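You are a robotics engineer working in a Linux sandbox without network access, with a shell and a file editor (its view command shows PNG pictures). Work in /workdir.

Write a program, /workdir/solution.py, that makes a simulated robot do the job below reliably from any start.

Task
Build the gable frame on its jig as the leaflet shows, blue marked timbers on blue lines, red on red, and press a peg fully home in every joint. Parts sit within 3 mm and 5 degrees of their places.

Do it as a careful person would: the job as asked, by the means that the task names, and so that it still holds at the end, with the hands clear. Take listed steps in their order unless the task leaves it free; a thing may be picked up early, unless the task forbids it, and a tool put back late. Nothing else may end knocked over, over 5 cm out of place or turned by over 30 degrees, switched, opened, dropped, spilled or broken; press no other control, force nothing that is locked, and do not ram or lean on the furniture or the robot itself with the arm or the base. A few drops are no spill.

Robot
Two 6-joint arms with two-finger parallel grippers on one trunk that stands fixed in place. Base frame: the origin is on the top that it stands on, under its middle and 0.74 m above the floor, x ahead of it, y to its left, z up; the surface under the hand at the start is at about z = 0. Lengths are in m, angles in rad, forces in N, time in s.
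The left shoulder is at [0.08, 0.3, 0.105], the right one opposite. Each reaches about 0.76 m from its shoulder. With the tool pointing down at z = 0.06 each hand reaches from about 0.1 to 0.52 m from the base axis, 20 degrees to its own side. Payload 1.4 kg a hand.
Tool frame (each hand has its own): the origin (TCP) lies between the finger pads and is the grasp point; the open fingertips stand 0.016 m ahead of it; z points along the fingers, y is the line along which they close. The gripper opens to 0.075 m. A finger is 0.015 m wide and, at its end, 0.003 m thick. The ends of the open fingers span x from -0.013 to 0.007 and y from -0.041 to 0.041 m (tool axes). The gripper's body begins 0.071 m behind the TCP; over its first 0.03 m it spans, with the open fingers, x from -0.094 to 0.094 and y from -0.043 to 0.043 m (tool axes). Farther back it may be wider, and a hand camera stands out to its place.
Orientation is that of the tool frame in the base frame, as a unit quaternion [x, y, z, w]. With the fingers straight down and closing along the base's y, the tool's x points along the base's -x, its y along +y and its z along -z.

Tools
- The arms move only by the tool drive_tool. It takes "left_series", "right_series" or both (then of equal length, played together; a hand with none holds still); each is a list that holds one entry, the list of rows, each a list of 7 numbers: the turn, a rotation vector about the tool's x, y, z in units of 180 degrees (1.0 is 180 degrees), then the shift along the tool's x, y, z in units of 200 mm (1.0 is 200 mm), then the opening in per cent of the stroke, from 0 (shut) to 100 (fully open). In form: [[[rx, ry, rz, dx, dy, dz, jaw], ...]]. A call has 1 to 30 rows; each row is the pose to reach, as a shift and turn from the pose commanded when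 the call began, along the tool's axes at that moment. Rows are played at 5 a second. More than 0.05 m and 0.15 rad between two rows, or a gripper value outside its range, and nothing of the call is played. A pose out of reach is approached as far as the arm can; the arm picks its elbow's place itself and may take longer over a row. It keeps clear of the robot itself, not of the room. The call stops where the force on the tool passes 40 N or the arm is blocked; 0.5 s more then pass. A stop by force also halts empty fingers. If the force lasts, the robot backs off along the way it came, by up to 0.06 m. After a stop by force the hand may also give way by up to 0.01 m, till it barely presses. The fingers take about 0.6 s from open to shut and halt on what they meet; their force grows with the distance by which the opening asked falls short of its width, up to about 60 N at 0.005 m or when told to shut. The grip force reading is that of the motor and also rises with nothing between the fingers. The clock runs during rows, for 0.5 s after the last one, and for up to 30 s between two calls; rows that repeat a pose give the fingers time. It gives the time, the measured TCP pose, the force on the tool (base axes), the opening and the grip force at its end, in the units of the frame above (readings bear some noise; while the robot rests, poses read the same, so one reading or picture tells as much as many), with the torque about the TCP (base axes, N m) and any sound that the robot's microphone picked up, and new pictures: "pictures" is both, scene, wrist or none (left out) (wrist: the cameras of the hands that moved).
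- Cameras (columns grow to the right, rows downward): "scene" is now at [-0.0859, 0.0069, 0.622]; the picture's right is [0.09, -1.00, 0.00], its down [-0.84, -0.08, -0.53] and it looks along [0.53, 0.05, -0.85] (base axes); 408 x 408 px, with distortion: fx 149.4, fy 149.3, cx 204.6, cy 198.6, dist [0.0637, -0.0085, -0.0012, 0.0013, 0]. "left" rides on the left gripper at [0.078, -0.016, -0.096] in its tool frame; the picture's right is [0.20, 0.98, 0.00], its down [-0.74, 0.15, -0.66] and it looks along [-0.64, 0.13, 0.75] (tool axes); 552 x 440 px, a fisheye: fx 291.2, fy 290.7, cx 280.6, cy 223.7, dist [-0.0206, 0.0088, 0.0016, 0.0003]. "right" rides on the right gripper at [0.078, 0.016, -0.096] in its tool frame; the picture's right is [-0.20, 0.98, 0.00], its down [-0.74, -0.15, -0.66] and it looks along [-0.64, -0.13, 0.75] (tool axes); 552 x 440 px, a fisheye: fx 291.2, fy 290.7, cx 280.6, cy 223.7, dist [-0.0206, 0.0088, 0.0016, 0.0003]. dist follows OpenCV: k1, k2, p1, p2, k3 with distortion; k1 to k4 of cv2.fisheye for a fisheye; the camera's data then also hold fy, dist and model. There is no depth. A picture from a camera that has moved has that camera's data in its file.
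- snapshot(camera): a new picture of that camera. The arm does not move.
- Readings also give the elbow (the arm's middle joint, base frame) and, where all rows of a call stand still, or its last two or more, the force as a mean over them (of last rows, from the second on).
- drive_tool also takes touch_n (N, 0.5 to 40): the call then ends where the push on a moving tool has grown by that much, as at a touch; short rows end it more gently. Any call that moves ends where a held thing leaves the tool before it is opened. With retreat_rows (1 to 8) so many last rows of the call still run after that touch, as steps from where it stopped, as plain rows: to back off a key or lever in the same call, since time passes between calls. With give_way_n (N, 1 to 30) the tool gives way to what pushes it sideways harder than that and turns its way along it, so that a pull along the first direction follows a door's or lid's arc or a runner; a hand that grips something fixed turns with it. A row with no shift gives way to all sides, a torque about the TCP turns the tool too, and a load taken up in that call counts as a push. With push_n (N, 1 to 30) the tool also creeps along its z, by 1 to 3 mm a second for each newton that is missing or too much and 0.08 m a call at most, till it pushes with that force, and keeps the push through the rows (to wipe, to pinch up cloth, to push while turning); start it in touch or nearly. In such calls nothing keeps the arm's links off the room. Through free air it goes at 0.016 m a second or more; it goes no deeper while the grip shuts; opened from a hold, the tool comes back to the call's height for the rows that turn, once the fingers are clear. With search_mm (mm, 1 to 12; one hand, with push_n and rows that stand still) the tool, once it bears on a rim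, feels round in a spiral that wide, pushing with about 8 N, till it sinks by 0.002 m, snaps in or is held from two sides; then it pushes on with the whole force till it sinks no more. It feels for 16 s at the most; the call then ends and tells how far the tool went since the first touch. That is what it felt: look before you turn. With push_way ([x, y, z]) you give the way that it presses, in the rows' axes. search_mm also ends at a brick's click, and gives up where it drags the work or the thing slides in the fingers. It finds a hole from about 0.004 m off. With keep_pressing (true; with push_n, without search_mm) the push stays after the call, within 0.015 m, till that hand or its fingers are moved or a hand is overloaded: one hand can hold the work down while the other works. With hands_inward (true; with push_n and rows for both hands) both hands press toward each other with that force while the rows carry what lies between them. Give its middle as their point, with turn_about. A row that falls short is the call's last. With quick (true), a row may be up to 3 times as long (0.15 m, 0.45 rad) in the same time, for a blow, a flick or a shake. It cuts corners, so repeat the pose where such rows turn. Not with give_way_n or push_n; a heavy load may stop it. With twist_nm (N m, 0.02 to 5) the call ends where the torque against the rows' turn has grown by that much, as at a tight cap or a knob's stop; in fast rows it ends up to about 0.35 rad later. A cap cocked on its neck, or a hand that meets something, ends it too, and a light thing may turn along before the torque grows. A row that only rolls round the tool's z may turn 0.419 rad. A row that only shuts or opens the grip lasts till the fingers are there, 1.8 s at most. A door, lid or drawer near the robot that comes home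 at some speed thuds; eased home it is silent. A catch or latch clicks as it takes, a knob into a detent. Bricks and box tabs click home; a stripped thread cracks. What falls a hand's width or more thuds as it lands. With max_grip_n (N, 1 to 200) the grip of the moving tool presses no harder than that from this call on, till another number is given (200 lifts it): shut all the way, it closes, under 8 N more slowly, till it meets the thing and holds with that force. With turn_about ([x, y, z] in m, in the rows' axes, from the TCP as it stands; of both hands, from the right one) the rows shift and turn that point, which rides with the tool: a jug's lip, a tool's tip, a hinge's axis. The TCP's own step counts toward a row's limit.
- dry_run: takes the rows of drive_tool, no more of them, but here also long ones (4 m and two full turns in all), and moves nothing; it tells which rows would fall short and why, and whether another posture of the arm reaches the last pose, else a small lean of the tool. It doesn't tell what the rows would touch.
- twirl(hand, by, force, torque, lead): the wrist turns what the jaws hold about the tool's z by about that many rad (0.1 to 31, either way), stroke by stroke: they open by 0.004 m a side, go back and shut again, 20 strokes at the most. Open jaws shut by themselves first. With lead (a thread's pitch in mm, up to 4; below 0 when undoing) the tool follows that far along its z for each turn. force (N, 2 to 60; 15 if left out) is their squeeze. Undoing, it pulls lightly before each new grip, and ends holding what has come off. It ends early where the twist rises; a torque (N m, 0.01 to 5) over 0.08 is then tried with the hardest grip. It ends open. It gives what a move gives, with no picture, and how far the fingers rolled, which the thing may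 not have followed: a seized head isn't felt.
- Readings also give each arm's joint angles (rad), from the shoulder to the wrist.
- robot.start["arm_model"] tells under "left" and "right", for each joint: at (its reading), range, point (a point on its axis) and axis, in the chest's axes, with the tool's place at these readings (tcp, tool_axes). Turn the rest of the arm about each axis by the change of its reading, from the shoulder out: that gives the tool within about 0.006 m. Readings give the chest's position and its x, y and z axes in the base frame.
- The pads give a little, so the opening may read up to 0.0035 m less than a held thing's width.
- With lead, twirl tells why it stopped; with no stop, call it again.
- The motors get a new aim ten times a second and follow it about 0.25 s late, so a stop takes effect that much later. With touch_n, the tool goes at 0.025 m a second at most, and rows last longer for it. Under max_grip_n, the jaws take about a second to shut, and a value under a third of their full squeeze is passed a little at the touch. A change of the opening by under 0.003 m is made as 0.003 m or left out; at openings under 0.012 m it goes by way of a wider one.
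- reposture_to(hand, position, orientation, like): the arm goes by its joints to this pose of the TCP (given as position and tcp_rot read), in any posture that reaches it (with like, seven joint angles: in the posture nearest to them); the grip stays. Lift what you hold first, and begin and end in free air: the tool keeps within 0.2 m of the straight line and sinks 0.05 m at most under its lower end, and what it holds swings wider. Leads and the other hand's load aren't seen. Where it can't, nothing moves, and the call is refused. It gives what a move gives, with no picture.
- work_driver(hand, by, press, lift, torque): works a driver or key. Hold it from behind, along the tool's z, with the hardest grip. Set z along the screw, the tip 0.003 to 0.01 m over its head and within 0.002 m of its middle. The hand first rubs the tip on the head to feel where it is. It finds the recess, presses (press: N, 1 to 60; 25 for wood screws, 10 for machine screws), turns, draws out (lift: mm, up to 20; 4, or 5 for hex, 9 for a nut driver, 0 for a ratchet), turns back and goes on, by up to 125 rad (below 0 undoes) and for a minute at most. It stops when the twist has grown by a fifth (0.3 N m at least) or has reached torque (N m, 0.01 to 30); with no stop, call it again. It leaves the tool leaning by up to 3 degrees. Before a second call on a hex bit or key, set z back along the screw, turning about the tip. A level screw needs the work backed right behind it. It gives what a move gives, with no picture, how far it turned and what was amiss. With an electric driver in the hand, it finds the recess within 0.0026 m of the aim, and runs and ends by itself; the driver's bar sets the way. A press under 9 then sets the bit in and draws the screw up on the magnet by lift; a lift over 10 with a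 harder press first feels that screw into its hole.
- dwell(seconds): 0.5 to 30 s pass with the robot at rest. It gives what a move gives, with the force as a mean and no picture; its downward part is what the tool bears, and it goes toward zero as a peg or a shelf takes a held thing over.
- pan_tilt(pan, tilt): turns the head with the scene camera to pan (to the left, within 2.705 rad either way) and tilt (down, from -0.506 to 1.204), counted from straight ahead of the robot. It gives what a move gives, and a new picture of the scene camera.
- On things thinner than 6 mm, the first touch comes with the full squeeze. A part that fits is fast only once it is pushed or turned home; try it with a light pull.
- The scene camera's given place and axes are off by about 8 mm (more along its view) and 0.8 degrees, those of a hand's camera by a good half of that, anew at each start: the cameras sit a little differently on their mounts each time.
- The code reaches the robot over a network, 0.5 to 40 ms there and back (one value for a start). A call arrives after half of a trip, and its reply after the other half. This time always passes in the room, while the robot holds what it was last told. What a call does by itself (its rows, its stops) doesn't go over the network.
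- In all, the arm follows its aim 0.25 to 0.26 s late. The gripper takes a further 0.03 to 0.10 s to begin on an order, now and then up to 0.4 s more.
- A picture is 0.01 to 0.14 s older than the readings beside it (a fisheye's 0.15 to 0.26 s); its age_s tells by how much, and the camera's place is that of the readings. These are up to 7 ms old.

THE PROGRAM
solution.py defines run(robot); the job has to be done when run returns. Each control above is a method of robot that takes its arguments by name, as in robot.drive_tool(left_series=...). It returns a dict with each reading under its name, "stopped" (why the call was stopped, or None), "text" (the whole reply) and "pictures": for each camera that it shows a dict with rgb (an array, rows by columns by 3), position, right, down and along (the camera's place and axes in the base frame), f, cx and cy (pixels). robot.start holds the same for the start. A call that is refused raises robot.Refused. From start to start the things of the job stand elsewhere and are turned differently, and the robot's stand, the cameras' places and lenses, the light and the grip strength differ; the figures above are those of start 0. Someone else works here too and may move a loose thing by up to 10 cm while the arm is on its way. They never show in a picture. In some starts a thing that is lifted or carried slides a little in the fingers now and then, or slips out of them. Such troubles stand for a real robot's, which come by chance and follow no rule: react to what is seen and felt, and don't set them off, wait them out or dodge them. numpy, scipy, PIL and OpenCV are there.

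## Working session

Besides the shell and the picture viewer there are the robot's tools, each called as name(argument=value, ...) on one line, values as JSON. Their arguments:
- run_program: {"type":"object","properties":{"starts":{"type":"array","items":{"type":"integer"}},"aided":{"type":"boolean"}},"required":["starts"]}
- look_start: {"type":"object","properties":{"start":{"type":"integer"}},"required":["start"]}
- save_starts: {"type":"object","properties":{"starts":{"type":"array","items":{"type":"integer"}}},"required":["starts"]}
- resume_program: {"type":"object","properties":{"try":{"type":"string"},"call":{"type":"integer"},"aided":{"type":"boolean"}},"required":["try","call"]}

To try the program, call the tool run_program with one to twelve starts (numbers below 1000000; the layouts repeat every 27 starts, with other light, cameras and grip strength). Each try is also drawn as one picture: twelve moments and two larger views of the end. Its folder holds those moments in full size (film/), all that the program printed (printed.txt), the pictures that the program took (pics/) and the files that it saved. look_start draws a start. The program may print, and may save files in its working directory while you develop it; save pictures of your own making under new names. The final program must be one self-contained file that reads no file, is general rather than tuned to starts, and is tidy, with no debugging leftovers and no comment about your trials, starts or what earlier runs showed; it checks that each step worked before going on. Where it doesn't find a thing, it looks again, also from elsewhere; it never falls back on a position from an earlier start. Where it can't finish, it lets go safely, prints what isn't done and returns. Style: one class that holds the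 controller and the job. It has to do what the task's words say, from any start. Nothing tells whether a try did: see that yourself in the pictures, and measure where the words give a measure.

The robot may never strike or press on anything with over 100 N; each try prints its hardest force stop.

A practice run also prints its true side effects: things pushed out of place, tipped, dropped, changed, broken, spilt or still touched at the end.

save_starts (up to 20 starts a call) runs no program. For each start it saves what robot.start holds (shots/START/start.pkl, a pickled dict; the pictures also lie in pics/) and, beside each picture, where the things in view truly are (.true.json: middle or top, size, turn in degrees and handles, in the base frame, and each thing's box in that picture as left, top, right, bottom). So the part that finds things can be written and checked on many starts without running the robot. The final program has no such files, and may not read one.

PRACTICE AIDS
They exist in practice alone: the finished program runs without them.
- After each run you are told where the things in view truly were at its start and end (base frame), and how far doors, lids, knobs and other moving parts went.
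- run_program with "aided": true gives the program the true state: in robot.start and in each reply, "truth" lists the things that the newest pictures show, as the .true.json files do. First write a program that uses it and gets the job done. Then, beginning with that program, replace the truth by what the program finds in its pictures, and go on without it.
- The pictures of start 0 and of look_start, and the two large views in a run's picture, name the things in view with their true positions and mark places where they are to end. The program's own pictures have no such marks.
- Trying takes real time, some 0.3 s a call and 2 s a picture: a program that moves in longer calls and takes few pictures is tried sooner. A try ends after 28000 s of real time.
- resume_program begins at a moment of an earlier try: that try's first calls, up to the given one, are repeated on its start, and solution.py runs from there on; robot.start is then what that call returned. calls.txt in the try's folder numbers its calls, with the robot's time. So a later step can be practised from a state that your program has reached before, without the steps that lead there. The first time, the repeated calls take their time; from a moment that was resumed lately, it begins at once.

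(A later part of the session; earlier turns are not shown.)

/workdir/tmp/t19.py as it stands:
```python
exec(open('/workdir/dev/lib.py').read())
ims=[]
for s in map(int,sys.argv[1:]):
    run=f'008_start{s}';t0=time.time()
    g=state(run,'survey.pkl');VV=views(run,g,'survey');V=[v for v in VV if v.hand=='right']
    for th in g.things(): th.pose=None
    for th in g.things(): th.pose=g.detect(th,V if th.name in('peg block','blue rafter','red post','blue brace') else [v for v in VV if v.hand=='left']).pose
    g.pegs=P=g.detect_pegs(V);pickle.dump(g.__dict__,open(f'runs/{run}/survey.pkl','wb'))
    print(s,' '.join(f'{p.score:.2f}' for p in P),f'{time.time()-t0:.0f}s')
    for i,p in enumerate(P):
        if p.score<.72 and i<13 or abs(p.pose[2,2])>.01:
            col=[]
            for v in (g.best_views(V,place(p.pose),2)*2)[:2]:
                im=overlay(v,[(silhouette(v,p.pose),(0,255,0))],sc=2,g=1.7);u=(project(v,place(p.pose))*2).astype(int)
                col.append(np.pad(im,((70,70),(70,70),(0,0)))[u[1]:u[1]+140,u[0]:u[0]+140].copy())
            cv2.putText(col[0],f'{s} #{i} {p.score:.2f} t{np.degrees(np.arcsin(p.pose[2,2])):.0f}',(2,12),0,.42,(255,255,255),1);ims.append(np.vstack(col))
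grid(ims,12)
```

View /workdir/tmp/a.png

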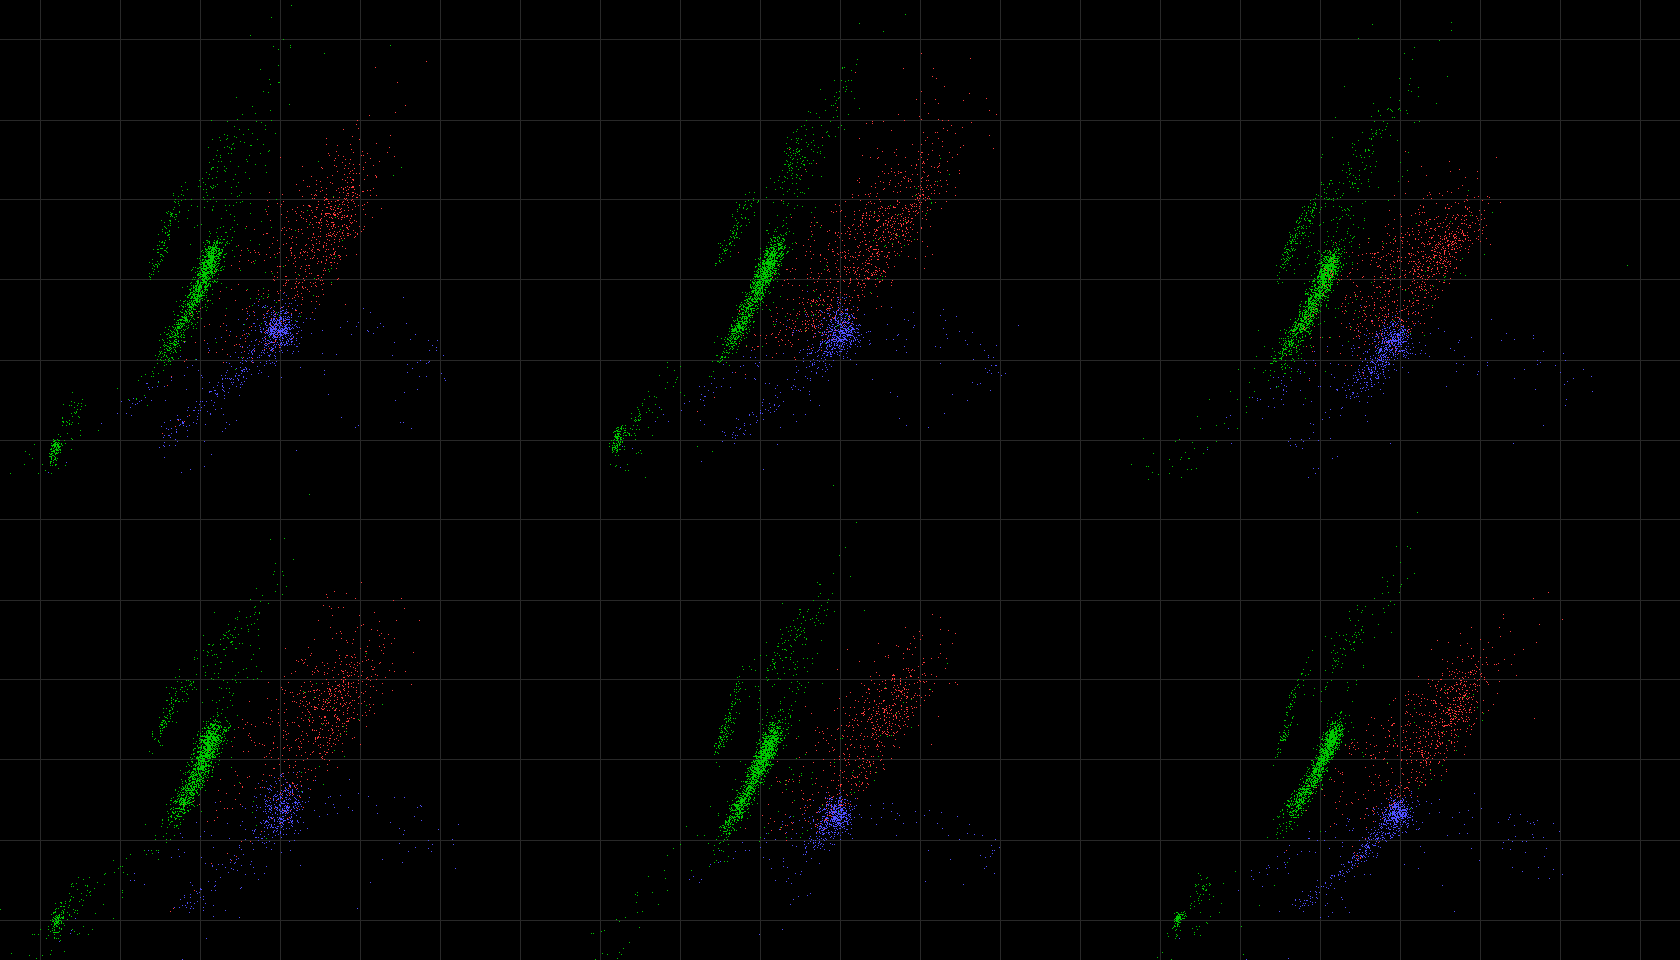

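```bash
cd /workdir && sed -i 's/if p.score<.72 and i<13 or abs(p.pose\[2,2\])>.01:/if (p.score<.72 and i<13 or abs(p.pose[2,2])>.01) and g.best_views(V,place(p.pose),2):/' tmp/t19.py && python3 tmp/t19.py 0 2 3 4 5 6 7 8 11 12 13 && echo ok
```

```text
Traceback (most recent call last):
  File "/workdir/tmp/t19.py", line 7, in <module>
    for th in g.things(): th.pose=g.detect(th,V if th.name in('peg block','blue rafter','red post','blue brace') else [v for v in VV if v.hand=='left']).pose
                                  ~~~~~~~~^^^^^^^^^^^^^^^^^^^^^^^^^^^^^^^^^^^^^^^^^^^^^^^^^^^^^^^^^^^^^^^^^^^^^^^^^^^^^^^^^^^^^^^^^^^^^^^^^^^^^^^^^^^^^^
  File "/workdir/tmp/all.py", line 1031, in detect
    guesses = guess_poses(views, thing, ground)
  File "/workdir/tmp/all.py", line 607, in guess_poses
    keys = [(key, key_places(views, kind, ground + thing.height + key[2])) for kind, key in thing.keys[::-1][:6]]
                                                                                            ^^^^^^^^^^
AttributeError: 'types.SimpleNamespace' object has no attribute 'keys'
```

View /workdir/tmp/a.png

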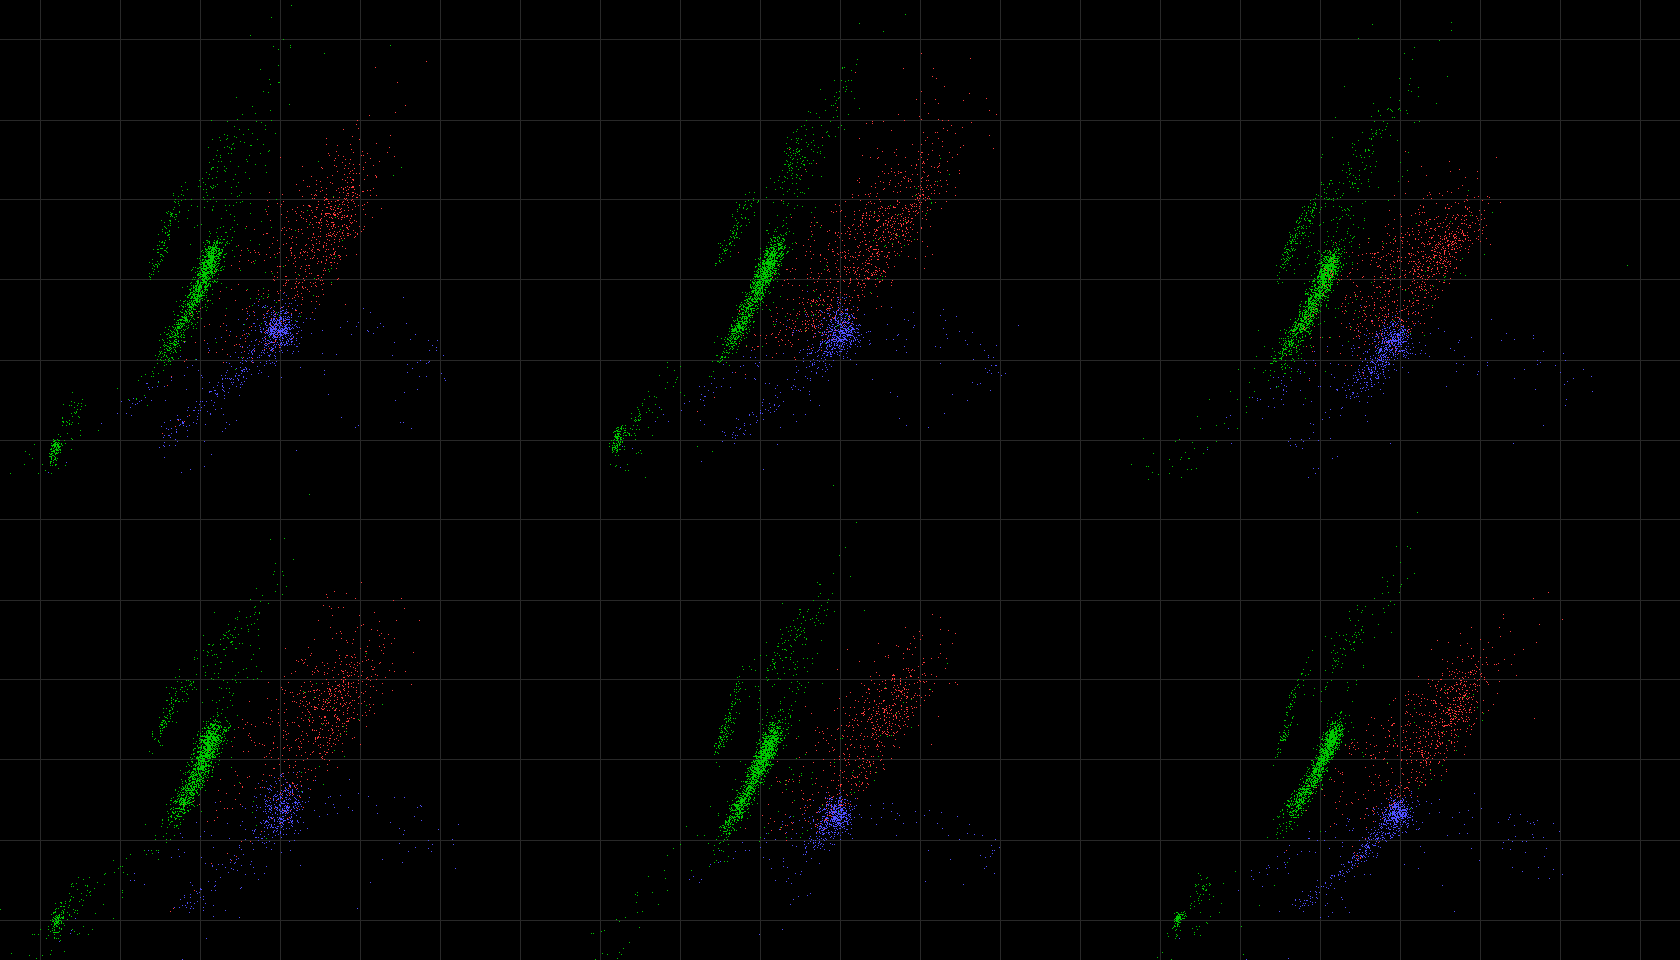

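```bash
cd /workdir && rm tmp/a.png; sed -i 's/    for th in g.things(): th.pose=None/    g.pegs=[]\n    for th in g.things(): th.pose=None/' tmp/t19.py && python3 tmp/t19.py 0 2 3 4 5 6 7 8 11 12 13 && echo ok
```

```text
0 0.95 0.95 0.92 0.89 0.87 0.84 0.84 0.75 0.75 0.74 0.65 23s
2 0.91 0.90 0.88 0.86 0.85 0.85 0.85 0.82 0.81 0.58 0.50 0.47 20s
3 0.90 0.90 0.89 0.89 0.86 0.85 0.84 0.82 0.80 0.72 0.69 0.47 0.46 24s
4 0.94 0.89 0.88 0.88 0.86 0.85 0.81 0.79 0.78 0.76 0.75 0.64 21s
5 0.89 0.88 0.88 0.88 0.87 0.84 0.82 0.82 0.80 0.77 0.76 20s
6 0.92 0.84 0.84 0.83 0.83 0.81 0.80 0.80 0.78 0.77 0.76 0.58 22s
7 0.92 0.91 0.90 0.86 0.85 0.84 0.80 0.80 0.78 0.74 0.70 0.52 0.52 0.51 0.49 0.46 0.46 0.45 16s
8 0.96 0.95 0.95 0.91 0.90 0.89 0.88 0.87 0.85 0.83 0.81 0.64 0.58 0.58 0.48 0.45 21s
11 2.00 0.94 0.93 0.92 0.89 0.87 0.86 0.85 0.83 0.78 0.69 0.55 0.47 18s
12 0.95 0.90 0.83 0.83 0.82 0.82 0.81 0.81 0.78 0.76 0.71 0.53 0.52 0.50 0.48 20s
13 0.94 0.91 0.90 0.89 0.87 0.86 0.82 0.82 0.81 0.80 0.73 0.60 0.47 17s
ok
```

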